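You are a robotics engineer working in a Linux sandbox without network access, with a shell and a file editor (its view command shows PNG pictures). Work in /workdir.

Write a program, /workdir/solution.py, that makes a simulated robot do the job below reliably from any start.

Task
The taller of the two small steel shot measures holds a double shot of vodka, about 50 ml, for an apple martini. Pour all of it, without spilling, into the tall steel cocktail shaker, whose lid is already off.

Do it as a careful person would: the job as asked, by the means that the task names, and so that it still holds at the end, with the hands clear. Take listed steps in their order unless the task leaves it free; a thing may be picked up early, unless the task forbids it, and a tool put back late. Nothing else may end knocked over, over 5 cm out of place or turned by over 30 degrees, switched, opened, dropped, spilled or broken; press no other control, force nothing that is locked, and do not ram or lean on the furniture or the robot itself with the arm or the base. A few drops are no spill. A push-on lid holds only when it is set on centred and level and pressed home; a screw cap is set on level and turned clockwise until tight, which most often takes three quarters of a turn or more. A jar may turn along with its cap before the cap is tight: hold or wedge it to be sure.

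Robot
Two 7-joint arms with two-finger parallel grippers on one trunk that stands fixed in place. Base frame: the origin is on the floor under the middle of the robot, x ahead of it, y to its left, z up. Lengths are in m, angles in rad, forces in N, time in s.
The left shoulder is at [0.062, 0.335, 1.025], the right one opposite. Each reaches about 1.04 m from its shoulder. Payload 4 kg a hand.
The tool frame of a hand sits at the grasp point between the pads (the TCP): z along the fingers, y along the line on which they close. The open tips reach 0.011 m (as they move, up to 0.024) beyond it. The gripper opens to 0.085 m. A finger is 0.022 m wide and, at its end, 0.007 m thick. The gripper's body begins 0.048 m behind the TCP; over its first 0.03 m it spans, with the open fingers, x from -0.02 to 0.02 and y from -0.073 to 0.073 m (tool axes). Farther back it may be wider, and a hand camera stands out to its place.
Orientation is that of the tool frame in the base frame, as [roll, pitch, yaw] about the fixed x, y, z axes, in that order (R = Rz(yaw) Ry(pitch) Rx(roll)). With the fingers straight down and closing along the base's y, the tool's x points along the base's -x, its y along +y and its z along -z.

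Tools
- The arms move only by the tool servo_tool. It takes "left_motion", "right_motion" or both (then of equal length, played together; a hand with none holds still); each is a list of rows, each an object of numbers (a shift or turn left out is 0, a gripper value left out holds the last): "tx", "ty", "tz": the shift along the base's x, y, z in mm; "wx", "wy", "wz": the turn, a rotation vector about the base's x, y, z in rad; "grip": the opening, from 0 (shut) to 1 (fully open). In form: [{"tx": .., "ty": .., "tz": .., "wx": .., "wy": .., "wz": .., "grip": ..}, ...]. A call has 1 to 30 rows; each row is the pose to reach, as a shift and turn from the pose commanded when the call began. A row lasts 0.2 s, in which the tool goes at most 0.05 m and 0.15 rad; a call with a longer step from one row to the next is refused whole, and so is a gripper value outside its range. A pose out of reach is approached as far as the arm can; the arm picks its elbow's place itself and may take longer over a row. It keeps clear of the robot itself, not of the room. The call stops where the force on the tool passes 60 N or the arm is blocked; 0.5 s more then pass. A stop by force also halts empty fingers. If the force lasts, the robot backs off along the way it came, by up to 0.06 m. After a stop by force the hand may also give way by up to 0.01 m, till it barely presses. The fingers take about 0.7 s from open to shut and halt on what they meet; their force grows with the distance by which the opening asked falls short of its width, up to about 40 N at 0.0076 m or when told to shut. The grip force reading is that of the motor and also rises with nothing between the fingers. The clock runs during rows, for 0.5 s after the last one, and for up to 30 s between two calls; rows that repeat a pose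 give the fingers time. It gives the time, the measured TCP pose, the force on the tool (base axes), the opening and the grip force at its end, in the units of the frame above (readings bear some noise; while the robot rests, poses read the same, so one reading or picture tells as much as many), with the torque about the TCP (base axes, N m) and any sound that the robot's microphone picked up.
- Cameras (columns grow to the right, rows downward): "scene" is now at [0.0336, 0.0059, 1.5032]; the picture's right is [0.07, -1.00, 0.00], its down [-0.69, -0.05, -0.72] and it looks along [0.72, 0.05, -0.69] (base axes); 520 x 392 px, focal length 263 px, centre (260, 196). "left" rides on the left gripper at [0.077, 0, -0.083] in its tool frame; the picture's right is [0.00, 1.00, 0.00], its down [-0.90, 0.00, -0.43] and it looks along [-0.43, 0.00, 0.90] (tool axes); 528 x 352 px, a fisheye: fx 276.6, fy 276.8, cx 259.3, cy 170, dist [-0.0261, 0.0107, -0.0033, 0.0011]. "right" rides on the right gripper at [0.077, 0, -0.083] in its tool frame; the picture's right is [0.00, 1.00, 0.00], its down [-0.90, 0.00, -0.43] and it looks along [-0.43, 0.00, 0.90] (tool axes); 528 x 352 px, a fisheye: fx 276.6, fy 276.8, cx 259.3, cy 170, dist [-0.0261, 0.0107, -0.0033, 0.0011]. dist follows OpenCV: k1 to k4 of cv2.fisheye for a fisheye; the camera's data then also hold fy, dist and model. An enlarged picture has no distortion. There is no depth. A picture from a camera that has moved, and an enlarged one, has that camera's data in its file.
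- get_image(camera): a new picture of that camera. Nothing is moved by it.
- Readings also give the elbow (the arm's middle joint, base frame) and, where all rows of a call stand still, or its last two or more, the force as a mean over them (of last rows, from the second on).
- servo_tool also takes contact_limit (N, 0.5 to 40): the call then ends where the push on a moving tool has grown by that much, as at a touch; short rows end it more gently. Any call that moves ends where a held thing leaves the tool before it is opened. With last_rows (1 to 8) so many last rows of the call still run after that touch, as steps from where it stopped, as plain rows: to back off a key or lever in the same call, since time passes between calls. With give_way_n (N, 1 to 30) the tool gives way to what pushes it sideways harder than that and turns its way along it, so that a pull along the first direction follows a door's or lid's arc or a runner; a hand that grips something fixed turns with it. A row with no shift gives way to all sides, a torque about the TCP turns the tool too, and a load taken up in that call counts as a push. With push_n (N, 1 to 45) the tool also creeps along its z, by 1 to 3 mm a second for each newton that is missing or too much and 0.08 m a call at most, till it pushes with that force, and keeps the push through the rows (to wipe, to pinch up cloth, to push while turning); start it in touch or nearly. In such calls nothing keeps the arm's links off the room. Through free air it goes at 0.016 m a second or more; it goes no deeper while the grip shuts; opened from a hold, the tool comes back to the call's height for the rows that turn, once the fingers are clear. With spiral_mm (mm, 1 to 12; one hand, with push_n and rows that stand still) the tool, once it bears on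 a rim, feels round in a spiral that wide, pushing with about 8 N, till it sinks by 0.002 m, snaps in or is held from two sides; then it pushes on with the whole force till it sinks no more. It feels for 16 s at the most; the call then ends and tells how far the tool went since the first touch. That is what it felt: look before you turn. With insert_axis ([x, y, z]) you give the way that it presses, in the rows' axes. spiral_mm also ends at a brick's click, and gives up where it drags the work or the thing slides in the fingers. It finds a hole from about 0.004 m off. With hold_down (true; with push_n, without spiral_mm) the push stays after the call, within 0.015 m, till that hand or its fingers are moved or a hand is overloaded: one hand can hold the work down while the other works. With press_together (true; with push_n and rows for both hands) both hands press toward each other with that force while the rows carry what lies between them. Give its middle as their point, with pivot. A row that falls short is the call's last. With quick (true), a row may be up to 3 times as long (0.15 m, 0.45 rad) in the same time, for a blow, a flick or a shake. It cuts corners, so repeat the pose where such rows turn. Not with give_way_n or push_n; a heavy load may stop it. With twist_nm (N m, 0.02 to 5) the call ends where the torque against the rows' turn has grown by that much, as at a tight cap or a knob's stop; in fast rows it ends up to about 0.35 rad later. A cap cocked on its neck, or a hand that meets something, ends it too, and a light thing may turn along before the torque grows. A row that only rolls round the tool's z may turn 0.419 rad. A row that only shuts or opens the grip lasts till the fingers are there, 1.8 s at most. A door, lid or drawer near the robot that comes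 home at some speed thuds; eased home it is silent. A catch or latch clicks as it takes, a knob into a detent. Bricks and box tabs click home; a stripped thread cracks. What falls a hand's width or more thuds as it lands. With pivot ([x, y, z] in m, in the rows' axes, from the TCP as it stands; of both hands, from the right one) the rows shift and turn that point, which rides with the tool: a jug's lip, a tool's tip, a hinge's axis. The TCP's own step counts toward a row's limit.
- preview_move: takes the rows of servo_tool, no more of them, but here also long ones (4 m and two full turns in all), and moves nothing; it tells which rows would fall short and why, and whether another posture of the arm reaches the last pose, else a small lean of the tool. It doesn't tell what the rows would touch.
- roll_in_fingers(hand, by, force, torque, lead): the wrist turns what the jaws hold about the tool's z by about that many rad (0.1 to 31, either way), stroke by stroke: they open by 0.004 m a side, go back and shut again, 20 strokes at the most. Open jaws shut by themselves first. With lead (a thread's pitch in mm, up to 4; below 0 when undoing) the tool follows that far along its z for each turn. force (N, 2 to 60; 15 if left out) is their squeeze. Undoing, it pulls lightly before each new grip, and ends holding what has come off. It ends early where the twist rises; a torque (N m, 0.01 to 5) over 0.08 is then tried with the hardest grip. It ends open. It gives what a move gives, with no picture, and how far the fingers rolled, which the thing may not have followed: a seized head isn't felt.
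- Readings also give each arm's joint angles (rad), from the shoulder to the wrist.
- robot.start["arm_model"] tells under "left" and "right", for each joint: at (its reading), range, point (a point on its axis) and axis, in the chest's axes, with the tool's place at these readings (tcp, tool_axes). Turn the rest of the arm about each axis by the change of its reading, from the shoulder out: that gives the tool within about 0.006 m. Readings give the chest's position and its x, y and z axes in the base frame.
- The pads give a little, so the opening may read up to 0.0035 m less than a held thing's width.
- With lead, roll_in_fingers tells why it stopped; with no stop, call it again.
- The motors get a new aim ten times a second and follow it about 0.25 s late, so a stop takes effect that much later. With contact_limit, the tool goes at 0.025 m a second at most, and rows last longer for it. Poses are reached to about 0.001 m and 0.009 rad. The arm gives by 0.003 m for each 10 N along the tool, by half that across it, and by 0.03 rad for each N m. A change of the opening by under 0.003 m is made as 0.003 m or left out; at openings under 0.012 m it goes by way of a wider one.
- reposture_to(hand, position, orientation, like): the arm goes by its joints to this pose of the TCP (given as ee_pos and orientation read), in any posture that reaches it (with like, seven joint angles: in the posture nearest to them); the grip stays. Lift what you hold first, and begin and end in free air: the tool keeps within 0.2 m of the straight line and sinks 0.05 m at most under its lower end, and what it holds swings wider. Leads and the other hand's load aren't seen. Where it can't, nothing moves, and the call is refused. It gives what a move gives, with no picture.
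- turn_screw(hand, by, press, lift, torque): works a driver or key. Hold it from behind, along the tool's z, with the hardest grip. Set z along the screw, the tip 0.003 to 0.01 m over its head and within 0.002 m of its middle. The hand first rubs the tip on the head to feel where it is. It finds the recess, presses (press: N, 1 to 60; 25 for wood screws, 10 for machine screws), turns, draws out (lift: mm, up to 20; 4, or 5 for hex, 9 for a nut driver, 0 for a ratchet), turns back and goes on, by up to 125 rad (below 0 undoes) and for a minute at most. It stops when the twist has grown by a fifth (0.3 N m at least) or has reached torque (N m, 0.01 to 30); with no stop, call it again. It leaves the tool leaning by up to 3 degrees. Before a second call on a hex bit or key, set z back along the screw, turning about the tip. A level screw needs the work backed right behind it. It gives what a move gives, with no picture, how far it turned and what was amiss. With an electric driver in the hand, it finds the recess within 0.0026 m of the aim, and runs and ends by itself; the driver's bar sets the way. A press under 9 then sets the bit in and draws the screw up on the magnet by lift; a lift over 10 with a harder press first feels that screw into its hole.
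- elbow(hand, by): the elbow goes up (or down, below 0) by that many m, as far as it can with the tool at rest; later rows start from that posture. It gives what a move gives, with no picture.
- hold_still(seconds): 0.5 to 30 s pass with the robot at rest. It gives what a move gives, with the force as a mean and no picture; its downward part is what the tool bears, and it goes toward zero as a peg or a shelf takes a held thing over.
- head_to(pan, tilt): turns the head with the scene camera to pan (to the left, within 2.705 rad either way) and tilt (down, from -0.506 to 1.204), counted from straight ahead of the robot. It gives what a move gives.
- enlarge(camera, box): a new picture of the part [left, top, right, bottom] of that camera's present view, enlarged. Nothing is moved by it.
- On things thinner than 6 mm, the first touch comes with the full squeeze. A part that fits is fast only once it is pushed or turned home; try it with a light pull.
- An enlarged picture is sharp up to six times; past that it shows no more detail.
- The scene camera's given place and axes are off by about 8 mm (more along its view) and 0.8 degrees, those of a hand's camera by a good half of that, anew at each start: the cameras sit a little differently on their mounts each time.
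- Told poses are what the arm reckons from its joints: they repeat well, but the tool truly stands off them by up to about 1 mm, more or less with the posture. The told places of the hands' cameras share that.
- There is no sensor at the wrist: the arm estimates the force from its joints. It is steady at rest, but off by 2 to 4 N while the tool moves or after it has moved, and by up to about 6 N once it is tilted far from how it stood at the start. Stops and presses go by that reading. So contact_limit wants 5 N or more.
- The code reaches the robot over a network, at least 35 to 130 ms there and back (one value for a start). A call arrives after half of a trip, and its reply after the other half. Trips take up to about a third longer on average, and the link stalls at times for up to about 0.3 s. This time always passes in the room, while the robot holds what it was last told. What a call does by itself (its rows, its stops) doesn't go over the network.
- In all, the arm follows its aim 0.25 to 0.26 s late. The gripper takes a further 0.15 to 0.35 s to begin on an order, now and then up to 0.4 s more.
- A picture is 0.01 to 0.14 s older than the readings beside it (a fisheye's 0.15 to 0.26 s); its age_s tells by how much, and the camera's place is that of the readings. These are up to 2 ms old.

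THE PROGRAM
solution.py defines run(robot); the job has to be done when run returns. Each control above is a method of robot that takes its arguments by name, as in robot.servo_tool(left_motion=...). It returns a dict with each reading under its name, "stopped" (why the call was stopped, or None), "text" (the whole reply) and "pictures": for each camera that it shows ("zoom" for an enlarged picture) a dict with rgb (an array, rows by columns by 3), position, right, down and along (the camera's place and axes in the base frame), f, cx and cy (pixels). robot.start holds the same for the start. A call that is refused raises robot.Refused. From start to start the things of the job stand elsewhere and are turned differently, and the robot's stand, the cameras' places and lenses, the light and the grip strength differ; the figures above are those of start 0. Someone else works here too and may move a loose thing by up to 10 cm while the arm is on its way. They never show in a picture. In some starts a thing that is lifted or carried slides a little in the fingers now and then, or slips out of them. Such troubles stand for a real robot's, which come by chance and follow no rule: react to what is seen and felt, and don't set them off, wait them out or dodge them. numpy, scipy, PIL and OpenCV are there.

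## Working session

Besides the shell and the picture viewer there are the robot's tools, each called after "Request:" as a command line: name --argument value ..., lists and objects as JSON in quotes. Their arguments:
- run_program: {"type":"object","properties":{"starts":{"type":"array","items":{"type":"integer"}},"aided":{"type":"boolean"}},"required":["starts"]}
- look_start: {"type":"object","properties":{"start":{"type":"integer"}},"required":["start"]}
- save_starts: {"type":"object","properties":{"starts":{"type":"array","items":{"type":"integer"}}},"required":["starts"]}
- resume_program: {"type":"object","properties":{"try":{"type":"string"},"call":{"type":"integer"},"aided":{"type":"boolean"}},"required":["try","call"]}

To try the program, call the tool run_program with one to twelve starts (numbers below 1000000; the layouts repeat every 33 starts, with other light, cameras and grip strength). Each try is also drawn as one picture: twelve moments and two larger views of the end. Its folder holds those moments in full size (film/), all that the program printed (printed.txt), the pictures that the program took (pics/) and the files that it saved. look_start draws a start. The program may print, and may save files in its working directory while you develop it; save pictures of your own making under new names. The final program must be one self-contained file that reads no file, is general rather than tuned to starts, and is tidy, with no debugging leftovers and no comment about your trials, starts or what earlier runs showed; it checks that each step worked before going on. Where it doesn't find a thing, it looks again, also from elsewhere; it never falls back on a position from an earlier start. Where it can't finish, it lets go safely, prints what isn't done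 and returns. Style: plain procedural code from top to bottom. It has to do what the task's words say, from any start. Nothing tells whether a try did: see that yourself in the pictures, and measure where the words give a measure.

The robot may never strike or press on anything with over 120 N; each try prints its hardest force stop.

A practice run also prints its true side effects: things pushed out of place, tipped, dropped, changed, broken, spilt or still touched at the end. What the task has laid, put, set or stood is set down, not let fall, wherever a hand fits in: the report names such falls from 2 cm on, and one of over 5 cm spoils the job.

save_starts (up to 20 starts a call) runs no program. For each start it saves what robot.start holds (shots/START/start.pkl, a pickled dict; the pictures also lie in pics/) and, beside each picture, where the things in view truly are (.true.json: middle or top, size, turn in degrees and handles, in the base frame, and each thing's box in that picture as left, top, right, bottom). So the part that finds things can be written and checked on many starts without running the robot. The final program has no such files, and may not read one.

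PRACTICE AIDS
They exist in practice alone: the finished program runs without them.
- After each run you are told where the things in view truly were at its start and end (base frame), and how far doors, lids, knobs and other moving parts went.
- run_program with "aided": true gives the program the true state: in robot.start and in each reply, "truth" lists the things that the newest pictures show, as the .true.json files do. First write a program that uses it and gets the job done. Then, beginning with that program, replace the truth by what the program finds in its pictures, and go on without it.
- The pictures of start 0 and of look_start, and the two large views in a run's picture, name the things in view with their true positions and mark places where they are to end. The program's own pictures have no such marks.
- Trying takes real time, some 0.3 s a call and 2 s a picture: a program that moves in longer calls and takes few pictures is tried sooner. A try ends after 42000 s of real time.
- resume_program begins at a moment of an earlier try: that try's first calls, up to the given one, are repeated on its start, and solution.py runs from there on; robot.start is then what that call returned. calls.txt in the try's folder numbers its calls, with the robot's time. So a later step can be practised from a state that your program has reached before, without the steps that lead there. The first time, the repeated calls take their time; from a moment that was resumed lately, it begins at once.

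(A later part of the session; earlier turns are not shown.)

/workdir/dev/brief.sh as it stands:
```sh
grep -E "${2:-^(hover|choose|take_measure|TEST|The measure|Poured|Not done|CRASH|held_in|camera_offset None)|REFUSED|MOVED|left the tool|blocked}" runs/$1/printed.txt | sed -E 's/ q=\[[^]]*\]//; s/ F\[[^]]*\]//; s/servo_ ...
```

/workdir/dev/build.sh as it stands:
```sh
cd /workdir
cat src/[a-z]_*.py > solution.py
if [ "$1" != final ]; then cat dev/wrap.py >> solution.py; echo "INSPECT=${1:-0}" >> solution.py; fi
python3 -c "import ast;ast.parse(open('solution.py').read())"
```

```bash
cd /workdir; cat dev/wrap.py; cat dev/log.sh; cat runs/021_start20/printed.txt | cut -c1-260 | head -70
```

```text
# ---- development logging
import pickle as _pk, time as _tm, traceback as _tb
np.set_printoptions(precision=4, suppress=True, linewidth=220)
_LOG = []; _S = {"T": {}, "n": 0}
class _Proxy:
    def __init__(s, r): s._r = r; s.start = r.start; s.Refused = r.Refused; _S["last"] = r.start
    def __getattr__(s, name):
        def f(**kw):
            _S["n"] += 1
            try: r = getattr(s._r, name)(**kw)
            except s.Refused as e:
                print("  #%d %s REFUSED %s" % (_S["n"], name, e)); raise
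            for t in r.get("truth") or []:
                if t["name"] in ("double shot measure", "cocktail shaker"):
                    o = _S["T"].get(t["name"])
                    if o and (np.linalg.norm(np.subtract(o["centre"], t["centre"])) > .004) and (t["name"][0] == "c" or not _S.get("job", {}).get("held")):
                        print("  MOVED", t["name"], o["centre"], t["centre"], "at call", _S["n"])
                    _S["T"][t["name"]] = t
            if "time" in r:
                _S["last"] = r
                h = kw.get("hand") or ("left" if "left_motion" in kw else "right" if "right_motion" in kw else _S.get("job", {}).get("hand") or "left")
                m = _S["T"].get("double shot measure"); rel = ""
                if m:
                    p, R = pose_of({"readings": r}, h); d = (np.array(m["centre"]) - p) @ R * 1000
                    if np.linalg.norm(d) < 300: rel = "cup %s tilt %s" % (d.round(1), m["tilt"])
                print("  #%d %s[%d] t=%.1f %s %s q=%s open %.4f F%s %s %s %s" % (_S["n"], name, len(kw.get(h + "_motion", [])), r["time"], h, r[h + "_ee_pos"], np.round(r[h + "_joint angles"], 2).tolist(), r[h + "_opening"], r[h + "_force"], rel, r["stopped"] or "", [(k, v) for k, v in r.items() if "reach" in k or "sound" in k or "heard" in k] or ""))
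            elif name == "preview_move": print("  #%d preview" % _S["n"], r["text"][:200])
            if r.get("pictures"):
                job = _S.get("job", {})
                _LOG.append(dict(n=_S["n"], name=name, kw=kw, truth=dict(_S["T"]), stage=list(_S.get("stack", [])), hand=job.get("hand"), held=job.get("held"), offsets=dict(job.get("offsets", {})), measure=job.get("measure"), shaker=job.get("shaker"),
                                 readings={k: v for k, v in _S["last"].items() if k not in ("pictures", "arm_model", "text")}))
            return r
        return f
def _trace(name, show):
    g = globals()[name]
    def f(*a, **k):
        if isinstance(a[0], dict) and "robot" in a[0]: _S["job"] = a[0]
        _S.setdefault("stack", []).append(name)
        try: r = g(*a, **k)
        finally: _S["stack"].pop()
        s = show(a, r)
        if not isinstance(s, str) or s: print(name, s)
        return r
    globals()[name] = f
def _err(v, pl):
    t = _S["T"].get("cocktail shaker" if v is SHAKER else "double shot measure")
    if pl is None: return "None"
    c = pl[0] + v["height"] / 2 * pl[1]
    return "%s" % c[:2] + ("" if upright(pl) else " LYING %.0f" % np.degrees(bearing(pl[1]))) + (" err %s" % ((c[:2] - t["centre"][:2]) * 1000).round(1) if t else "")
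_trace("vessels_in", lambda a, r: "#%d %s %s" % (_S["n"], a[1]["name"], [round(float(q), 2) for q, f in r[:3]]))
_trace("seen_at", lambda a, r: "%s %s %s" % (a[1], a[2]["name"], _err(a[2], r)))
_trace("camera_offset", lambda a, r: r)
_trace("held_in", lambda a, r: "" if r else "NONE")
_trace("still_held", lambda a, r: r and "c %s tilt %.1f" % (((a[0]["held"][0] + .038 * a[0]["held"][1]) * 1000).round(1), np.degrees(tilt_of(a[0]))))
_trace("hover", lambda a, r: r and "%s cost %.2f head %.0f pitch %.0f" % (r["hand"], r["cost"], *np.degrees([r["heading"], r["pitch"]])))
_trace("choose", lambda a, r: r and "%s cost %.1f" % ({k: round(np.degrees(r[k])) for k in ("heading", "lip", "tilt") if k in r}, r["cost"]))
for _n in ("take_measure", "pour", "put_back"): _trace(_n, lambda a, r: r)
_run = run
def _inspect(job):
    hand = job["hand"]
    if hand is None or job["held"] is not None: return
    _S["stack"] = ["inspect"]
    h = bearing(job["shaker"] - shoulder_of(job["start"], hand))
    R = facing(h, np.radians(35)); p = job["shaker"] + UP * 0.2 + 0.0 * R[:, 2]
    q, miss, _ = arm_toward(job["start"], hand, np.array([[folded(job["start"], hand, h)[0], .4, 0, 1.5, 0, 0.2, 0]]), p, R[None], 40)
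    place, rot = pose_of(job)
    if reachable(job, [part_way((place, rot), (p, R), f) for f in (.25, .5, .75, 1)]): glide(job, (p, R))
    else: glide(job, (p + 0.02 * unit(rot[:, 2] * [1, 1, 0]), rot))
    close_view(job, hand, SHAKER, (job["shaker"], UP), 0.06)
_put_back = put_back
def put_back(job):
    if INSPECT != 2 or _S.get("dropped") or job["vodka"] != "in the shaker": return _put_back(job)
    _S["dropped"] = True; rng = np.random.default_rng(); way = choose(job, return_plans); held = job["held"]
    for _ in range(40):
        spot = job["home"] + rng.uniform(0, .6) * (job["shaker"] - job["home"]) + 0.05 * toward(bearing(job["home"])) + np.r_[rng.normal(0, .01, 2), 0]
        if apart(spot, job["shaker"]) < .13: continue
        lip = rng.uniform(-np.pi, np.pi); R = holding(held, way["heading"], np.radians(46), lip)[0]; b = hand_balls(0.06, held)
        end = (spot - R @ held[0], R); end = (end[0] - (worktop_gap(end, b) - .001) * UP, R)
        path = return_path(pose_of(job), end, held, job["shaker"])
        if hand_gap(end, b, job["shaker"]) > .02 and reachable(job, path):
            glide(job, *path); set_fingers(job, [.045, .06]); print("TEST DROP lip %.0f" % np.degrees(lip)); still_held(job); return
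    return _put_back(job)
def run(robot):
    t = _tm.time()
    try:
        _run(_Proxy(robot))
        if INSPECT == 1: _inspect(_S["job"])
    except Exception:
        print("CRASH", _tb.format_exc())
    finally:
        _pk.dump(_LOG, open("log.pkl", "wb")); print("real time %.0f" % (_tm.time() - t))
        print(" " * 2500)
grep -v '^ *$' runs/$1/printed.txt | sed -E 's/ q=\[[^]]*\]//; s/ F\[[^]]*\]//; s/servo_tool/s/; s/double measure/M/; s/  +/ /g' | cut -c1-170
  #1 reposture_to[0] t=8.2 left [0.0866, 0.6862, 1.241] q=[-1.09, -0.01, 0.41, 1.26, 0.01, 1.7, -0.0] open 0.0852 F[0.9, -0.6, -0.4]   
  #2 reposture_to[0] t=16.4 right [0.0512, -0.6871, 1.241] q=[-0.91, -0.02, 0.67, 1.27, 0.02, 1.7, -0.01] open 0.0852 F[0.0, 0.8, -1.1]   
  #3 head_to[0] t=17.6 left [0.0868, 0.6862, 1.241] q=[-1.09, -0.01, 0.41, 1.26, 0.01, 1.7, -0.0] open 0.0852 F[-0.5, 0.2, -0.2]   
vessels_in #4 double measure [0.81, 0.62, 0.56]
vessels_in #5 double measure [0.84, 0.84, 0.24]
seen_at scene double measure [0.5853 0.0849] err [-8.7 -4.1]
vessels_in #6 shaker [0.87, 0.58, 0.43]
vessels_in #7 shaker [0.71, 0.7, 0.15]
seen_at scene shaker [ 0.8951 -0.0732] err [-3.9 -9.2]
  #8 reposture_to[0] t=29.8 right [0.3329, -0.0998, 1.2414] q=[0.26, 0.01, -0.45, 1.24, 0.01, 1.7, -0.0] open 0.0852 F[1.3, -0.5, 0.9]   
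  #9 reposture_to[0] t=36.5 right [0.5263, 0.0529, 1.155] q=[1.2, 0.15, 0.39, 2.03, -0.91, -0.35, 0.71] open 0.0852 F[0.9, 1.3, -0.2] cup [-158.6    0.3  139.7] tilt 0  
  #10 preview every row is in reach
hover right cost 5.49 head 28 pitch 20
camera_offset [-0.0002 -0.0021 -0.0011]
vessels_in #12 double measure [0.95, 0.47, 0.22]
seen_at right double measure [0.5914 0.0908] err [-2.6  1.8]
  #13 servo_tool[5] t=39.1 right [0.5368, 0.0615, 1.0823] q=[1.08, 0.31, 0.29, 2.12, -0.54, -0.52, 0.29] open 0.0852 F[2.0, 2.2, -1.4] cup [-94.7   3.  102.4] tilt 0  
vessels_in #14 double measure [0.95, 0.95, 0.27]
seen_at right double measure [0.5929 0.09  ] err [-1.1  1. ]
  #15 servo_tool[6] t=41.1 right [0.5427, 0.0632, 0.9936] q=[1.0, 0.54, 0.19, 2.2, -0.4, -0.8, 0.07] open 0.0852 F[1.0, 0.7, -0.6] cup [-14.2   1.   66.1] tilt 0  
vessels_in #16 double measure [0.95, 0.95, 0.18]
seen_at right double measure [0.5934 0.0894] err [-0.6  0.4]
  #17 servo_tool[5] t=43.0 right [0.5865, 0.0858, 0.9641] q=[0.92, 0.66, 0.18, 2.06, -0.32, -0.79, 0.02] open 0.0852 F[1.3, 0.5, -1.2] cup [-3.   0.8  9.7] tilt 0  
vessels_in #18 double measure [0.92, 0.92, 0.28]
seen_at right double measure [0.5943 0.0891] err [0.3 0.1]
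  #19 servo_tool[3] t=45.3 right [0.5864, 0.0857, 0.9641] q=[0.92, 0.66, 0.18, 2.06, -0.32, -0.79, 0.02] open 0.0473 F[1.1, 0.6, -1.3] cup [-2.9  0.7  9.8] tilt 0  
  #20 servo_tool[1] t=46.6 right [0.5864, 0.0857, 0.9641] q=[0.92, 0.66, 0.18, 2.06, -0.32, -0.79, 0.02] open 0.0432 F[1.2, 0.6, -1.2] cup [-2.9  0.7  9.8] tilt 0  
  #21 servo_tool[1] t=47.9 right [0.5864, 0.0857, 0.9641] q=[0.92, 0.66, 0.18, 2.06, -0.32, -0.79, 0.02] open 0.0400 F[1.2, 0.6, -1.2] cup [-2.9  0.7  9.8] tilt 0  
  #22 servo_tool[1] t=49.2 right [0.5864, 0.0857, 0.9641] q=[0.92, 0.66, 0.18, 2.06, -0.32, -0.79, 0.02] open 0.0372 F[1.1, 0.6, -1.2] cup [-2.9  0.7  9.8] tilt 0  
  #23 servo_tool[1] t=50.5 right [0.5864, 0.0856, 0.9642] q=[0.92, 0.66, 0.18, 2.06, -0.32, -0.79, 0.02] open 0.0367 F[0.9, 0.9, -1.2] cup [-3.   0.7  9.9] tilt 0  
  #24 servo_tool[1] t=51.8 right [0.5863, 0.0857, 0.9642] q=[0.92, 0.66, 0.18, 2.06, -0.32, -0.79, 0.02] open 0.0367 F[0.9, 0.9, -1.3] cup [-3.   0.8 10. ] tilt 0  
  #25 servo_tool[1] t=53.1 right [0.5863, 0.0857, 0.9641] q=[0.92, 0.66, 0.18, 2.06, -0.32, -0.79, 0.02] open 0.0367 F[1.0, 1.0, -1.3] cup [-2.9  0.8  9.9] tilt 0  
take_measure True
  #26 servo_tool[7] t=54.9 right [0.5856, 0.0863, 1.1178] q=[1.06, 0.35, 0.35, 1.92, -0.55, -0.34, 0.32] open 0.0268 F[2.6, 1.3, -2.7] cup [-162.2   11.6   74.1] tilt 88 stopped in row 7 (right hand): the held thing left the tool; the commanded pose is now the
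The measure slipped out of the fingers.
still_held False
  MOVED double shot measure [0.603, 0.084, 0.94] [0.607, 0.084, 0.939] at call 27
  #27 hold_still[0] t=56.4 right [0.5857, 0.0863, 1.1177] q=[1.07, 0.35, 0.36, 1.92, -0.55, -0.34, 0.32] open 0.0268 F[1.7, 2.4, -2.9] cup [-161.9   13.5   77.4] tilt 90  
  #28 servo_tool[6] t=58.2 right [0.5356, 0.0593, 1.1555] q=[1.33, 0.19, 0.57, 2.01, -0.8, -0.31, 0.58] open 0.0268 F[1.3, 1.5, -0.7] cup [-178.    13.9  143.8] tilt 90  
  #29 servo_tool[1] t=59.6 right [0.5356, 0.0596, 1.1555] q=[1.33, 0.19, 0.57, 2.01, -0.8, -0.31, 0.58] open 0.0852 F[1.1, 1.5, -0.6] cup [-178.1   14.1  143.7] tilt 90  
vessels_in #30 double measure [0.47, 0.23, 0.23]
seen_at right double measure None
vessels_in #31 double measure [0.47, 0.42, 0.41]
vessels_in #32 double measure [0.66, 0.54, 0.27]
seen_at right double measure [0.6023 0.0845] LYING 115 err [-4.7  0.5]
vessels_in #33 shaker [0.73, 0.32, 0.21]
seen_at right shaker [ 0.9004 -0.0615] err [1.4 2.5]
  #34 reposture_to[0] t=81.6 right [0.3336, -0.1002, 1.2412] q=[1.0, -0.01, 0.31, 1.26, 0.0, 1.7, 0.0] open 0.0852 F[-0.5, 0.0, -1.8]   
  #35 reposture_to[0] t=88.8 right [0.0514, -0.6874, 1.2406] q=[-1.35, -0.01, 0.25, 1.26, 0.0, 1.7, 0.0] open 0.0852 F[0.9, -0.7, -0.5]   
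  #36 reposture_to[0] t=93.2 left [0.3925, 0.1973, 1.2411] q=[-0.09, 0.01, -0.47, 1.24, 0.0, 1.7, -0.01] open 0.0852 F[-0.1, 0.1, 0.4]   
  #37 reposture_to[0] t=100.3 left [0.5807, 0.1308, 1.1547] q=[0.25, 0.43, 0.06, 1.02, -0.3, 1.49, -2.2] open 0.0852 F[-0.8, -1.0, -0.2] cup [ 22.8   4.5 221.1] tilt 90  
  #38 preview every row is in reach
hover left cost 0.08 head 115 pitch 110
camera_offset [ 0.0031 -0.0006 -0.0075]
vessels_in #40 double measure [0.88, 0.38, 0.33]
seen_at left double measure [0.6072 0.0815] LYING 108 err [ 0.2 -2.5]
  #41 servo_tool[5] t=103.9 left [0.5914, 0.1169, 1.0902] q=[0.26, 0.46, 0.05, 1.18, -0.32, 1.3, -2.16] open 0.0852 F[-0.7, -0.1, 1.3] cup [ 18.1   1.  154.5] tilt 90  
vessels_in #42 double measure [0.88, 0.88, 0.33]
seen_at left double measure [0.6068 0.0813] LYING 108 err [-0.2 -2.7]
  #43 servo_tool[5] t=106.6 left [0.5971, 0.1034, 1.0106] q=[0.29, 0.52, 0.05, 1.34, -0.33, 1.08, -2.12] open 0.0852 F[-0.6, 0.0, 1.0] cup [ 3.8  0.6 74.7] tilt 90  
vessels_in #44 double measure [0.85, 0.84, 0.35]
seen_at left double measure [0.6073 0.0824] LYING 108 err [ 0.3 -1.6]
vessels_in #45 shaker [0.21, 0.0]
vessels_in #46 shaker [0.75, 0.28, 0.22]
seen_at scene shaker [ 0.8955 -0.0733] err [-3.5 -9.3]
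  #47 servo_tool[5] t=109.7 left [0.6053, 0.0877, 0.9489] q=[0.3, 0.6, 0.04, 1.41, -0.36, 0.93, -2.09] open 0.0852 F[0.0, 0.2, 0.5] cup [-0.4  0.  10.7] tilt 90  
vessels_in #48 double measure [0.89, 0.88, 0.35]
seen_at left double measure [0.6075 0.0818] LYING 108 err [ 0.5 -2.2]
  #49 servo_tool[3] t=112.7 left [0.6054, 0.0878, 0.9494] q=[0.3, 0.6, 0.04, 1.41, -0.36, 0.93, -2.09] open 0.0473 F[0.0, 0.1, 0.6] cup [-0.3 -0.1 11.2] tilt 90  
  #50 servo_tool[1] t=114.0 left [0.6054, 0.0878, 0.9494] q=[0.3, 0.6, 0.04, 1.41, -0.36, 0.93, -2.09] open 0.0432 F[0.0, 0.2, 0.6] cup [-0.3 -0.1 11.2] tilt 90  
```

```bash
cd /workdir; bash dev/log.sh 021_start31 | sed -n '/TEST DROP/,$p' | head -50; echo; bash dev/log.sh 021_start30 | sed -n '/TEST DROP/,$p' | head -30; ls runs/021_start19 runs/021_start19/film
```

```text
TEST DROP lip 30
The measure slipped out of the fingers.
still_held False
 #48 hold_still[0] t=84.6 right [0.6085, -0.6142, 0.9705] open 0.0604 cup [ 1.8 -1.5 38.5] tilt 90 
 #49 s[9] t=87.0 right [0.6057, -0.5807, 1.1556] open 0.0604 cup [-57.9 -50. 210.2] tilt 90 
 #50 s[1] t=88.3 right [0.6058, -0.5808, 1.1552] open 0.0851 cup [-57.8 -49.9 209.8] tilt 90 
vessels_in #51 M [0.9, 0.29, 0.25]
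seen_at right M [ 0.6129 -0.6353] LYING -32 err [-0.1 0.7]
vessels_in #52 shaker [0.68, 0.68, 0.23]
vessels_in #53 shaker [0.85, 0.85, 0.2]
seen_at right shaker [ 0.4289 -0.6271] err [-0.1 0.9]
 #54 reposture_to[0] t=109.7 right [0.3857, -0.4762, 1.2408] open 0.0851 
 #55 reposture_to[0] t=111.2 right [0.3781, -0.492, 1.2404] open 0.0851 
 #56 reposture_to[0] t=119.5 right [0.5818, -0.602, 1.155] open 0.0851 cup [ 30.5 -1.4 218.8] tilt 90 
 #57 preview every row is in reach
hover right cost 36.75 head 134 pitch 110
vessels_in #58 M [0.94, 0.93, 0.34]
seen_at right M [ 0.6131 -0.6358] LYING -32 err [0.1 0.2]
vessels_in #59 shaker [0.8, 0.76, 0.03]
seen_at right shaker [ 0.4283 -0.6289] err [-0.7 -0.9]
 #60 s[5] t=122.6 right [0.591, -0.6113, 1.0897] open 0.0851 cup [ 20.5 -1.5 152.9] tilt 90 
vessels_in #61 M [0.88, 0.87, 0.37]
seen_at right M [ 0.6133 -0.6354] LYING -32 err [0.3 0.6]
vessels_in #62 shaker [0.18, 0.18, 0.17]
vessels_in #63 shaker [0.76, 0.76, 0.19]
seen_at scene shaker [ 0.4349 -0.6288] err [ 5.9 -0.8]
 MOVED double shot measure [0.613, -0.636, 0.939] [0.561, -0.637, 0.939] at call 64
 #64 s[5] t=125.9 right [0.6011, -0.623, 1.0105] open 0.0851 cup [ 41. -38.7 61.1] tilt 90 
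 MOVED double shot measure [0.561, -0.637, 0.939] [0.546, -0.637, 0.939] at call 65
vessels_in #65 M [0.46, 0.24, 0.23]
seen_at right M None
 MOVED double shot measure [0.546, -0.637, 0.939] [0.534, -0.638, 0.939] at call 66
vessels_in #66 M [0.64, 0.48, 0.45]
vessels_in #67 M [0.91, 0.88, 0.28]
seen_at right M [ 0.5341 -0.637 ] LYING -17 err [0.1 1. ]
take_measure False
 #68 s[8] t=135.0 right [0.5875, -0.6079, 1.1557] open 0.0851 cup [ 89.1 -59.1 198.2] tilt 90 
 #69 s[1] t=135.8 right [0.5875, -0.6078, 1.1557] open 0.0851 cup [ 88.6 -58.7 198.6] tilt 90 
vessels_in #70 M [0.82, 0.36, 0.35]
seen_at right M [ 0.5341 -0.6377] LYING -18 err [0.1 0.3]
vessels_in #71 shaker [0.79, 0.74, 0.1]
seen_at right shaker [ 0.4282 -0.629 ] err [-0.8 -1. ]
Not done: neither arm can take the measure in a way that serves.
Poured: the vodka is in the shaker.
real time 779

TEST DROP lip -73
The measure slipped out of the fingers.
still_held False
 #48 hold_still[0] t=80.8 left [0.8378, 0.1225, 0.9683] open 0.0602 cup [-3.9 8.1 10. ] tilt 58 
 MOVED double shot measure [0.838, 0.117, 0.956] [0.9, 0.052, 0.939] at call 49
 #49 s[9] t=83.4 left [0.8138, 0.1716, 1.1552] open 0.0602 cup [-102.9 81.5 226.4] tilt 90 
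 #50 s[1] t=84.5 left [0.8138, 0.1715, 1.1551] open 0.0851 cup [-102.2 79.9 229.5] tilt 90 
vessels_in #51 M [0.3, 0.2, 0.04]
seen_at left M None
vessels_in #52 M [0.47, 0.45, 0.4]
vessels_in #53 M [0.91, 0.35, 0.22]
seen_at left M [0.9036 0.0474] LYING -137 err [ 1.6 -1.6]
vessels_in #54 shaker [0.82, 0.82, 0.11]
seen_at left shaker [ 0.8032 -0.0177] err [ 2.2 -4.7]
Not done: neither arm can take the measure in a way that serves.
Poured: the vodka is in the shaker.
real time 730
runs/021_start19:
calls.txt
film
film.png
log.pkl
pics
printed.txt
solution.py

runs/021_start19/film:
00_0s.png
01_16s.png
02_28s.png
03_44s.png
04_54s.png
05_78s.png
06_89s.png
07_101s.png
08_117s.png
09_134s.png
10_160s.png
11_179s.png
```

View /workdir/runs/021_start19/film.png

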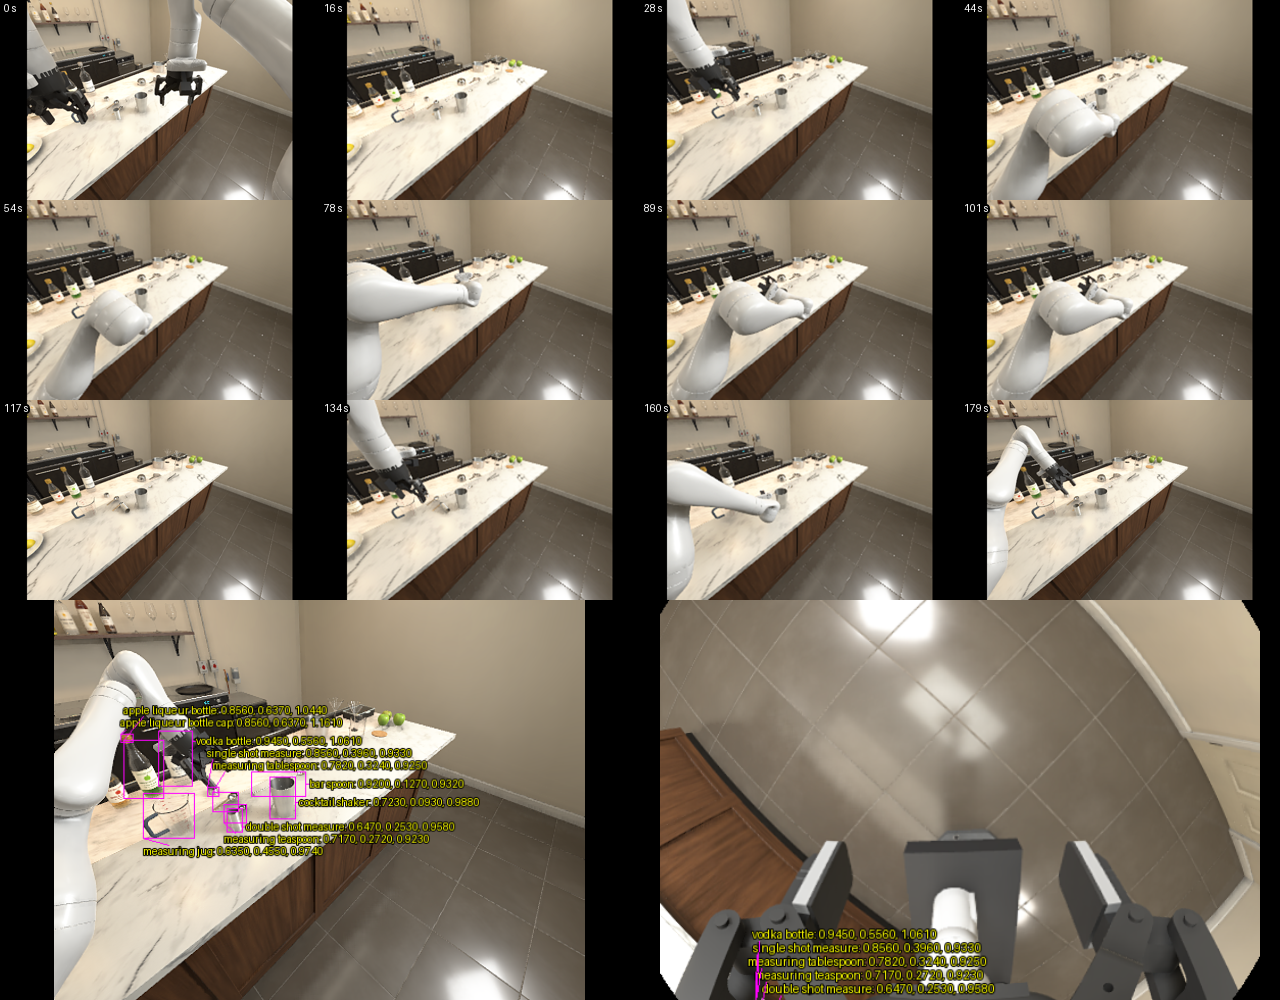

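```bash
cd /workdir; ls shots | head -50 | tr '\n' ' '; ls shots/19 shots/19/pics; cat shots/19/pics/*scene*.true.json | head -c 3000
```

```text
0 1 10 11 12 13 14 15 16 17 18 19 2 20 21 22 23 24 25 26 27 28 29 3 30 31 32 33 34 35 36 37 38 39 4 5 6 7 8 9 shots/19:
pics
start.pkl

shots/19/pics:
000_left.json
000_left.png
000_left.true.json
000_right.json
000_right.png
000_right.true.json
000_scene.json
000_scene.png
000_scene.true.json
{"time_s": 0.0, "things": [{"name": "double shot measure", "centre": [0.646, 0.252, 0.958], "size": [0.037, 0.037, 0.076], "yaw": -138.0, "tilt": 0, "foot_top_z": [0.92, 0.996], "box": [169, 211, 184, 235]}, {"name": "cocktail shaker", "centre": [0.723, 0.093, 0.988], "size": [0.086, 0.086, 0.135], "yaw": 166.0, "tilt": 0, "foot_top_z": [0.92, 1.055], "box": [211, 180, 236, 221]}]}
```

```bash
cd /workdir; bash dev/build.sh 0 && python3 dev/check.py; awk 'length>120 {print FILENAME": "FNR": "length}' src/*.py; cat dev/ed.py
```

```text
unused []
src/c_plan.py: 28: 122
src/c_plan.py: 45: 124
src/c_plan.py: 114: 124
src/c_plan.py: 128: 121
src/d_see.py: 62: 124
src/d_see.py: 65: 124
src/d_see.py: 141: 122
src/d_see.py: 172: 121
src/g_job.py: 223: 121
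import re
def sub(f,a,b):
    f='/workdir/src/'+f+'.py';s=open(f).read(); assert s.count(a)==1,(f,a,s.count(a)); open(f,'w').write(s.replace(a,b))
def fn(f,name,text):
    f='/workdir/src/'+f+'.py';s=open(f).read();a=s.index('def %s('%name);m=re.search(r'\n\n\n(def |# -)',s[a:]);b=a+m.start()+3 if m else len(s)
    open(f,'w').write(s[:a]+(text.strip('\n')+'\n\n\n' if text else '')+s[b:])
```

Request:
run_program --starts '[58,59,65,66,67,68,40,41,43,69,44,55]'

```text
start 58: the program ran to its end; ended at 95 s after 54 calls; force stops 0; side effects: none; picture: runs/022_start58/film.png
truly, at the start (base frame, m): double shot measure middle [0.742, 0.091, 0.958], turned 94.0 degrees; cocktail shaker middle [0.734, -0.079, 0.988], turned 108.0 degrees
truly, at the end (base frame, m): double shot measure middle [0.742, 0.091, 0.958], turned 83.0 degrees; cocktail shaker middle [0.734, -0.079, 0.988], turned 108.0 degrees; bar spoon middle [0.849, 0.198, 0.932], turned -50.0 degrees; measuring teaspoon middle [0.646, 0.343, 0.923], turned -36.0 degrees; measuring tablespoon middle [0.711, 0.395, 0.925], turned -41.0 degrees; single shot measure middle [0.785, 0.467, 0.933], turned -55.0 degrees; shaker lid middle [1.068, 0.205, 0.948], turned -45.0 degrees

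start 59: the program ran to its end; ended at 94 s after 52 calls; force stops 0; side effects: none; picture: runs/022_start59/film.png
truly, at the start (base frame, m): double shot measure middle [0.634, 0.252, 0.958], turned -131.0 degrees; cocktail shaker middle [0.797, -0.071, 0.988], turned -154.0 degrees
truly, at the end (base frame, m): double shot measure middle [0.633, 0.252, 0.958], turned -75.0 degrees; cocktail shaker middle [0.797, -0.071, 0.988], turned -154.0 degrees; measuring teaspoon middle [0.646, 0.343, 0.923], turned -36.0 degrees; measuring tablespoon middle [0.711, 0.395, 0.925], turned -41.0 degrees; bar spoon middle [0.849, 0.198, 0.932], turned -50.0 degrees; lemon half middle [0.288, 0.751, 0.932], turned 95.0 degrees; measuring jug middle [0.564, 0.525, 0.974], turned -33.0 degrees; single shot measure middle [0.785, 0.467, 0.933], turned -55.0 degrees; side plate middle [0.322, 0.76, 0.93], turned -45.0 degrees; lemon half middle [0.346, 0.736, 0.932], turned -45.0 degrees; lemon half middle [0.331, 0.793, 0.932], turned 25.0 degrees

start 65: the program ran to its end; ended at 103 s after 60 calls; force stops 0; side effects: none; picture: runs/022_start65/film.png
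truly, at the start (base frame, m): double shot measure middle [0.536, 0.193, 0.958], turned -130.0 degrees; cocktail shaker middle [0.674, -0.158, 0.988], turned -175.0 degrees
truly, at the end (base frame, m): double shot measure middle [0.537, 0.193, 0.958], turned -136.0 degrees; cocktail shaker middle [0.674, -0.158, 0.988], turned -175.0 degrees; bar spoon middle [0.79, 0.139, 0.932], turned -95.0 degrees; measuring teaspoon middle [0.749, 0.385, 0.923], turned -81.0 degrees; measuring tablespoon middle [0.832, 0.376, 0.925], turned -86.0 degrees

start 66: the program ran to its end; ended at 94 s after 53 calls; force stops 0; side effects: none; picture: runs/022_start66/film.png
truly, at the start (base frame, m): double shot measure middle [0.608, 0.225, 0.958], turned -130.0 degrees; cocktail shaker middle [0.79, -0.087, 0.988], turned -127.0 degrees
truly, at the end (base frame, m): double shot measure middle [0.609, 0.226, 0.958], turned -114.0 degrees; cocktail shaker middle [0.79, -0.087, 0.988], turned -127.0 degrees; measuring teaspoon middle [0.646, 0.343, 0.923], turned -36.0 degrees; measuring tablespoon middle [0.711, 0.395, 0.925], turned -41.0 degrees; bar spoon middle [0.849, 0.198, 0.932], turned -50.0 degrees; lemon half middle [0.288, 0.751, 0.932], turned 95.0 degrees; measuring jug middle [0.564, 0.525, 0.974], turned -33.0 degrees; side plate middle [0.322, 0.76, 0.93], turned -45.0 degrees; lemon half middle [0.346, 0.736, 0.932], turned -45.0 degrees; lemon half middle [0.331, 0.793, 0.932], turned 25.0 degrees; single shot measure middle [0.785, 0.467, 0.933], turned -55.0 degrees

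start 67: the program ran to its end; ended at 99 s after 57 calls; force stops 0; side effects: none; picture: runs/022_start67/film.png
truly, at the start (base frame, m): double shot measure middle [0.553, -0.353, 0.958], turned -78.0 degrees; cocktail shaker middle [0.509, -0.541, 0.988], turned -87.0 degrees; lemon half middle [0.685, 0.277, 0.932], turned 50.0 degrees; side plate middle [0.715, 0.26, 0.93], turned -90.0 degrees; lemon half middle [0.715, 0.225, 0.932], turned -90.0 degrees; lemon half middle [0.745, 0.277, 0.932], turned -20.0 degrees
truly, at the end (base frame, m): double shot measure middle [0.554, -0.354, 0.958], turned -100.0 degrees; cocktail shaker middle [0.509, -0.541, 0.988], turned -87.0 degrees; measuring teaspoon middle [0.649, -0.265, 0.923], turned -81.0 degrees; measuring tablespoon middle [0.732, -0.274, 0.925], turned -86.0 degrees; measuring jug middle [0.72, -0.077, 0.974], turned -78.0 degrees; bar spoon middle [0.69, -0.511, 0.932], turned -95.0 degrees; single shot measure middle [0.835, -0.275, 0.933], turned -100.0 degrees

start 68: the program ran to its end; ended at 95 s after 53 calls; force stops 0; side effects: none; picture: runs/022_start68/film.png
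truly, at the start (base frame, m): double shot measure middle [0.819, 0.11, 0.958], turned -156.0 degrees; cocktail shaker middle [0.904, -0.113, 0.988], turned 122.0 degrees
truly, at the end (base frame, m): double shot measure middle [0.82, 0.111, 0.958], turned -158.0 degrees; cocktail shaker middle [0.904, -0.113, 0.988], turned 122.0 degrees; bar spoon middle [0.884, 0.233, 0.932], turned -50.0 degrees; measuring teaspoon middle [0.682, 0.378, 0.923], turned -36.0 degrees; measuring tablespoon middle [0.747, 0.43, 0.925], turned -41.0 degrees; lemon half middle [0.324, 0.787, 0.932], turned 95.0 degrees; shaker lid middle [1.103, 0.24, 0.948], turned -45.0 degrees; side plate middle [0.357, 0.795, 0.93], turned -45.0 degrees; lemon half middle [0.381, 0.771, 0.932], turned -45.0 degrees; lemon half middle [0.366, 0.829, 0.932], turned 25.0 degrees

start 40: the program ran to its end; ended at 106 s after 51 calls; force stops 0; side effects: none; picture: runs/022_start40/film.png
truly, at the start (base frame, m): double shot measure middle [0.416, -0.271, 0.958], turned 43.0 degrees; cocktail shaker middle [0.374, -0.846, 0.988], turned 41.0 degrees; lemon half middle [0.685, 0.227, 0.932], turned 50.0 degrees; side plate middle [0.715, 0.21, 0.93], turned -90.0 degrees; lemon half middle [0.715, 0.176, 0.932], turned -90.0 degrees; lemon half middle [0.745, 0.227, 0.932], turned -20.0 degrees
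truly, at the end (base frame, m): double shot measure middle [0.416, -0.27, 0.958], turned 68.0 degrees; cocktail shaker middle [0.374, -0.846, 0.988], turned 41.0 degrees; measuring teaspoon middle [0.649, -0.315, 0.923], turned -81.0 degrees; measuring tablespoon middle [0.732, -0.324, 0.925], turned -86.0 degrees; measuring jug middle [0.72, -0.127, 0.974], turned -78.0 degrees; bar spoon middle [0.69, -0.561, 0.932], turned -95.0 degrees

start 41: the program ran to its end; ended at 96 s after 57 calls; force stops 0; side effects: none; picture: runs/022_start41/film.png
truly, at the start (base frame, m): double shot measure middle [0.863, 0.053, 0.958], turned -118.0 degrees; cocktail shaker middle [0.944, -0.007, 0.988], turned -124.0 degrees
truly, at the end (base frame, m): double shot measure middle [0.864, 0.054, 0.958], turned -116.0 degrees; cocktail shaker middle [0.944, -0.007, 0.988], turned -124.0 degrees; bar spoon middle [0.955, 0.163, 0.932], turned -50.0 degrees; measuring teaspoon middle [0.752, 0.308, 0.923], turned -36.0 degrees; measuring tablespoon middle [0.817, 0.36, 0.925], turned -41.0 degrees; shaker lid middle [1.174, 0.17, 0.948], turned -45.0 degrees; lemon half middle [0.394, 0.716, 0.932], turned 95.0 degrees; single shot measure middle [0.891, 0.432, 0.933], turned -55.0 degrees

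start 43: the program ran to its end; ended at 87 s after 58 calls; force stops 0; side effects: none; picture: runs/022_start43/film.png
truly, at the start (base frame, m): double shot measure middle [0.897, 0.055, 0.958], turned -125.0 degrees; cocktail shaker middle [0.687, -0.018, 0.988], turned 123.0 degrees
truly, at the end (base frame, m): double shot measure middle [0.897, 0.054, 0.958], turned -128.0 degrees; cocktail shaker middle [0.687, -0.018, 0.988], turned 123.0 degrees; bar spoon middle [0.884, 0.233, 0.932], turned -50.0 degrees; shaker lid middle [1.103, 0.24, 0.948], turned -45.0 degrees; ice tongs middle [1.148, -0.075, 0.931], turned -42.0 degrees; cocktail strainer middle [1.154, 0.11, 0.927], turned -37.0 degrees; measuring teaspoon middle [0.682, 0.378, 0.923], turned -36.0 degrees; measuring tablespoon middle [0.747, 0.43, 0.925], turned -41.0 degrees

start 69: the program ran to its end; ended at 93 s after 54 calls; force stops 0; side effects: none; picture: runs/022_start69/film.png
truly, at the start (base frame, m): double shot measure middle [0.569, 0.077, 0.958], turned 24.0 degrees; cocktail shaker middle [0.813, 0.034, 0.988], turned 19.0 degrees
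truly, at the end (base frame, m): double shot measure middle [0.57, 0.075, 0.958], turned 37.0 degrees; cocktail shaker middle [0.813, 0.034, 0.988], turned 19.0 degrees; measuring teaspoon middle [0.646, 0.343, 0.923], turned -36.0 degrees; measuring tablespoon middle [0.711, 0.395, 0.925], turned -41.0 degrees; bar spoon middle [0.849, 0.198, 0.932], turned -50.0 degrees; measuring jug middle [0.564, 0.525, 0.974], turned -33.0 degrees

start 44: the program ran to its end; ended at 102 s after 57 calls; force stops 0; side effects: none; picture: runs/022_start44/film.png
truly, at the start (base frame, m): double shot measure middle [0.382, -0.295, 0.958], turned -5.0 degrees; cocktail shaker middle [0.536, -0.528, 0.988], turned -150.0 degrees; lemon half middle [0.685, 0.327, 0.932], turned 50.0 degrees; side plate middle [0.715, 0.31, 0.93], turned -90.0 degrees; lemon half middle [0.715, 0.276, 0.932], turned -90.0 degrees; lemon half middle [0.745, 0.327, 0.932], turned -20.0 degrees
truly, at the end (base frame, m): double shot measure middle [0.382, -0.3, 0.958], turned 34.0 degrees; cocktail shaker middle [0.536, -0.528, 0.988], turned -150.0 degrees; measuring teaspoon middle [0.649, -0.215, 0.923], turned -81.0 degrees; bar spoon middle [0.69, -0.461, 0.932], turned -95.0 degrees; measuring tablespoon middle [0.732, -0.224, 0.925], turned -86.0 degrees

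start 55: the program ran to its end; ended at 111 s after 57 calls; force stops 0; side effects: none; picture: runs/022_start55/film.png
truly, at the start (base frame, m): double shot measure middle [0.39, -0.379, 0.958], turned -55.0 degrees; cocktail shaker middle [0.402, -0.869, 0.988], turned 149.0 degrees; lemon half middle [0.685, 0.227, 0.932], turned 50.0 degrees; side plate middle [0.715, 0.21, 0.93], turned -90.0 degrees; lemon half middle [0.715, 0.176, 0.932], turned -90.0 degrees; lemon half middle [0.745, 0.227, 0.932], turned -20.0 degrees
truly, at the end (base frame, m): double shot measure middle [0.391, -0.379, 0.958], turned -85.0 degrees; cocktail shaker middle [0.402, -0.869, 0.988], turned 149.0 degrees; measuring teaspoon middle [0.649, -0.315, 0.923], turned -81.0 degrees; measuring tablespoon middle [0.732, -0.324, 0.925], turned -86.0 degrees; bar spoon middle [0.69, -0.561, 0.932], turned -95.0 degrees; measuring jug middle [0.72, -0.127, 0.974], turned -78.0 degrees
```

```bash
cd /workdir; for s in 58 59 65 66 67 68 40 41 43 69 44 55; do echo -n "$s: "; bash dev/brief.sh 022_start$s; done; bash dev/log.sh 022_start44
```

```text
58: hover left cost 4.65 head -13 pitch 20|take_measure True|choose h: -32, lip: 40 cost 3.1|choose h: -20, tilt: 0 cost 0.7|Poured: the vodka is in the shaker.|
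59: hover right cost 5.04 head 41 pitch 20|take_measure True|choose h: 19, lip: -40 cost 3.2|choose h: 94, tilt: 0 cost 1.0|Poured: the vodka is in the shaker.|
65: hover right cost 4.49 head 90 pitch 20|take_measure True|choose h: 77, lip: 40 cost 2.6|choose h: 84, tilt: 0 cost 0.0|Poured: the vodka is in the shaker.|
66: hover right cost 4.91 head 42 pitch 20|take_measure True|choose h: 20, lip: -40 cost 3.2|choose h: 58, tilt: 0 cost 0.6|Poured: the vodka is in the shaker.|
67: hover right cost 4.02 head -53 pitch 20|take_measure True|choose h: -74, lip: -40 cost 2.8|choose h: -75, tilt: 0 cost 0.0|Poured: the vodka is in the shaker.|
68: hover right cost 5.35 head -3 pitch 20|take_measure True|choose h: 3, lip: -55 cost 4.2|choose h: -6, tilt: 0 cost 0.0|Poured: the vodka is in the shaker.|
40: hover right cost 6.12 head 57 pitch 20|take_measure True|choose h: -11, lip: 40 cost 2.7|choose h: 82, tilt: 0 cost 0.1|Poured: the vodka is in the shaker.|
41: hover right cost 6.50 head -7 pitch 20|take_measure True|choose h: 44, lip: -70 cost 5.2|choose h: -10, tilt: 0 cost 2.0|Poured: the vodka is in the shaker.|
43: hover left cost 5.09 head -37 pitch 32|take_measure True|choose h: -65, lip: 40 cost 2.7|choose h: -42, tilt: 0 cost 0.3|Poured: the vodka is in the shaker.|
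69: hover left cost 5.48 head -64 pitch 20|take_measure True|choose h: -22, lip: -40 cost 3.4|choose h: -51, tilt: 0 cost 0.8|Poured: the vodka is in the shaker.|
44: hover right cost 6.17 head 52 pitch 20|take_measure True|choose h: 25, lip: 40 cost 2.7|choose h: 90, tilt: 0 cost 0.0|Poured: the vodka is in the shaker.|
55: hover right cost 5.69 head -74 pitch 32|take_measure True|choose h: -47, lip: -40 cost 3.6|choose h: -104, tilt: 0 cost 1.6|Poured: the vodka is in the shaker.|
 #1 reposture_to[0] t=8.1 left [0.4173, 0.3323, 1.2404] open 0.0851 
 #2 reposture_to[0] t=12.0 left [0.086, 0.6866, 1.2409] open 0.0851 
 #3 reposture_to[0] t=20.2 right [0.0507, -0.6869, 1.2409] open 0.0851 
 #4 head_to[0] t=21.3 left [0.0862, 0.6863, 1.2411] open 0.0851 
vessels_in #5 M [0.8, 0.65, 0.54]
vessels_in #6 M [0.9, 0.9, 0.25]
seen_at scene M [ 0.3947 -0.311 ]
vessels_in #7 shaker [0.85, 0.57, 0.55]
vessels_in #8 shaker [0.85, 0.85, 0.16]
seen_at scene shaker [ 0.5528 -0.5445]
 #9 reposture_to[0] t=34.0 right [0.4151, -0.3675, 1.2408] open 0.0851 
 #10 reposture_to[0] t=45.0 right [0.3534, -0.3638, 1.1548] open 0.0851 
 #11 preview every row is in reach
hover right cost 6.17 head 52 pitch 20
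camera_offset [0.0049 0.002 0.0036]
vessels_in #13 M [0.94, 0.15, 0.14]
seen_at right M [ 0.3829 -0.2942]
vessels_in #14 shaker [0.78, 0.25, 0.23]
seen_at right shaker [ 0.5394 -0.5294]
 #15 s[5] t=47.8 right [0.344, -0.3428, 1.0827] open 0.0851 
vessels_in #16 M [0.93, 0.93, 0.13]
seen_at right M [ 0.3828 -0.2946]
vessels_in #17 shaker [0.24, 0.18, 0.18]
vessels_in #18 shaker [0.78, 0.19, 0.11]
seen_at scene shaker [ 0.5523 -0.544 ]
 #19 s[6] t=50.5 right [0.3477, -0.3397, 0.994] open 0.0851 
vessels_in #20 M [0.91, 0.91, 0.29]
seen_at right M [ 0.3829 -0.2943]
vessels_in #21 shaker [0.32, 0.32, 0.0]
vessels_in #22 shaker [0.86, 0.84, 0.15]
seen_at scene shaker [ 0.5529 -0.5447]
 #23 s[5] t=52.9 right [0.3782, -0.3001, 0.9633] open 0.0851 
vessels_in #24 M [0.95, 0.95, 0.22]
seen_at right M [ 0.3826 -0.2942]
 #25 s[3] t=55.1 right [0.3783, -0.3001, 0.9633] open 0.0467 
 #26 s[1] t=56.3 right [0.3783, -0.3001, 0.9633] open 0.0441 
 #27 s[1] t=57.6 right [0.3783, -0.3001, 0.9633] open 0.0401 
 #28 s[1] t=58.9 right [0.3783, -0.3001, 0.9633] open 0.0372 
 #29 s[1] t=60.1 right [0.3782, -0.3001, 0.9634] open 0.0359 
 #30 s[1] t=61.4 right [0.3782, -0.3002, 0.9634] open 0.0359 
 #31 s[1] t=62.6 right [0.3782, -0.3002, 0.9634] open 0.0359 
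take_measure True
 #32 s[7] t=64.6 right [0.3781, -0.2999, 1.1207] open 0.0359 
still_held c [-7.8 0. 7.7] tilt 0.4
vessels_in #34 shaker [0.55, 0.55, 0.24]
seen_at scene shaker [ 0.553 -0.5445]
 #35 preview every row is in reach
choose {'heading': 25, 'lip': 40} cost 2.7
 #36 s[12] t=68.5 right [0.5146, -0.6408, 1.1251] open 0.0359 
still_held c [-7.8 0. 7.7] tilt 0.4
vessels_in #38 shaker [0.81, 0.15, 0.13]
seen_at right shaker [ 0.5371 -0.5254]
 #39 s[6] t=70.8 right [0.5309, -0.5322, 1.1232] open 0.0359 
still_held c [-7.8 0. 7.7] tilt 0.3
vessels_in #41 shaker [0.27, 0.24, 0.19]
 #42 s[24] t=76.6 right [0.5539, -0.5351, 1.1059] open 0.0359 
 #43 hold_still[0] t=79.7 right [0.5541, -0.5348, 1.106] open 0.0359 
still_held c [-11.2 -0.3 9.1] tilt 114.3
 #45 s[24] t=85.3 right [0.5313, -0.5329, 1.1278] open 0.0359 
still_held c [-11.2 -0.3 9.1] tilt 0.2
pour None
 #47 preview every row is in reach
choose {'heading': 90, 'tilt': 0} cost 0.0
 #48 s[20] t=90.7 right [0.3827, -0.2975, 1.0133] open 0.0359 
still_held c [-11.9 0. 12.9] tilt 4.4
 #50 s[3] t=92.1 right [0.3829, -0.3013, 0.9865] open 0.0359 
still_held c [-11.9 0. 12.9] tilt 0.5
 #52 s[17] t=95.0 right [0.3825, -0.3004, 0.9738] open 0.0359 stopped in row 10 (right hand): the force on the tool changed by as much as was asked; the commanded pose no
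 #53 s[5] t=96.9 right [0.3825, -0.3004, 0.9737] open 0.0600 
put_back None
 #54 hold_still[0] t=98.5 right [0.3825, -0.3004, 0.9737] open 0.0600 
 #55 s[9] t=100.8 right [0.3824, -0.3543, 1.1551] open 0.0600 
 #56 s[1] t=102.4 right [0.3824, -0.3543, 1.1551] open 0.0851 
vessels_in #57 M [0.94, 0.94, 0.32]
seen_at right M [ 0.3823 -0.3 ]
Poured: the vodka is in the shaker.
real time 677
```

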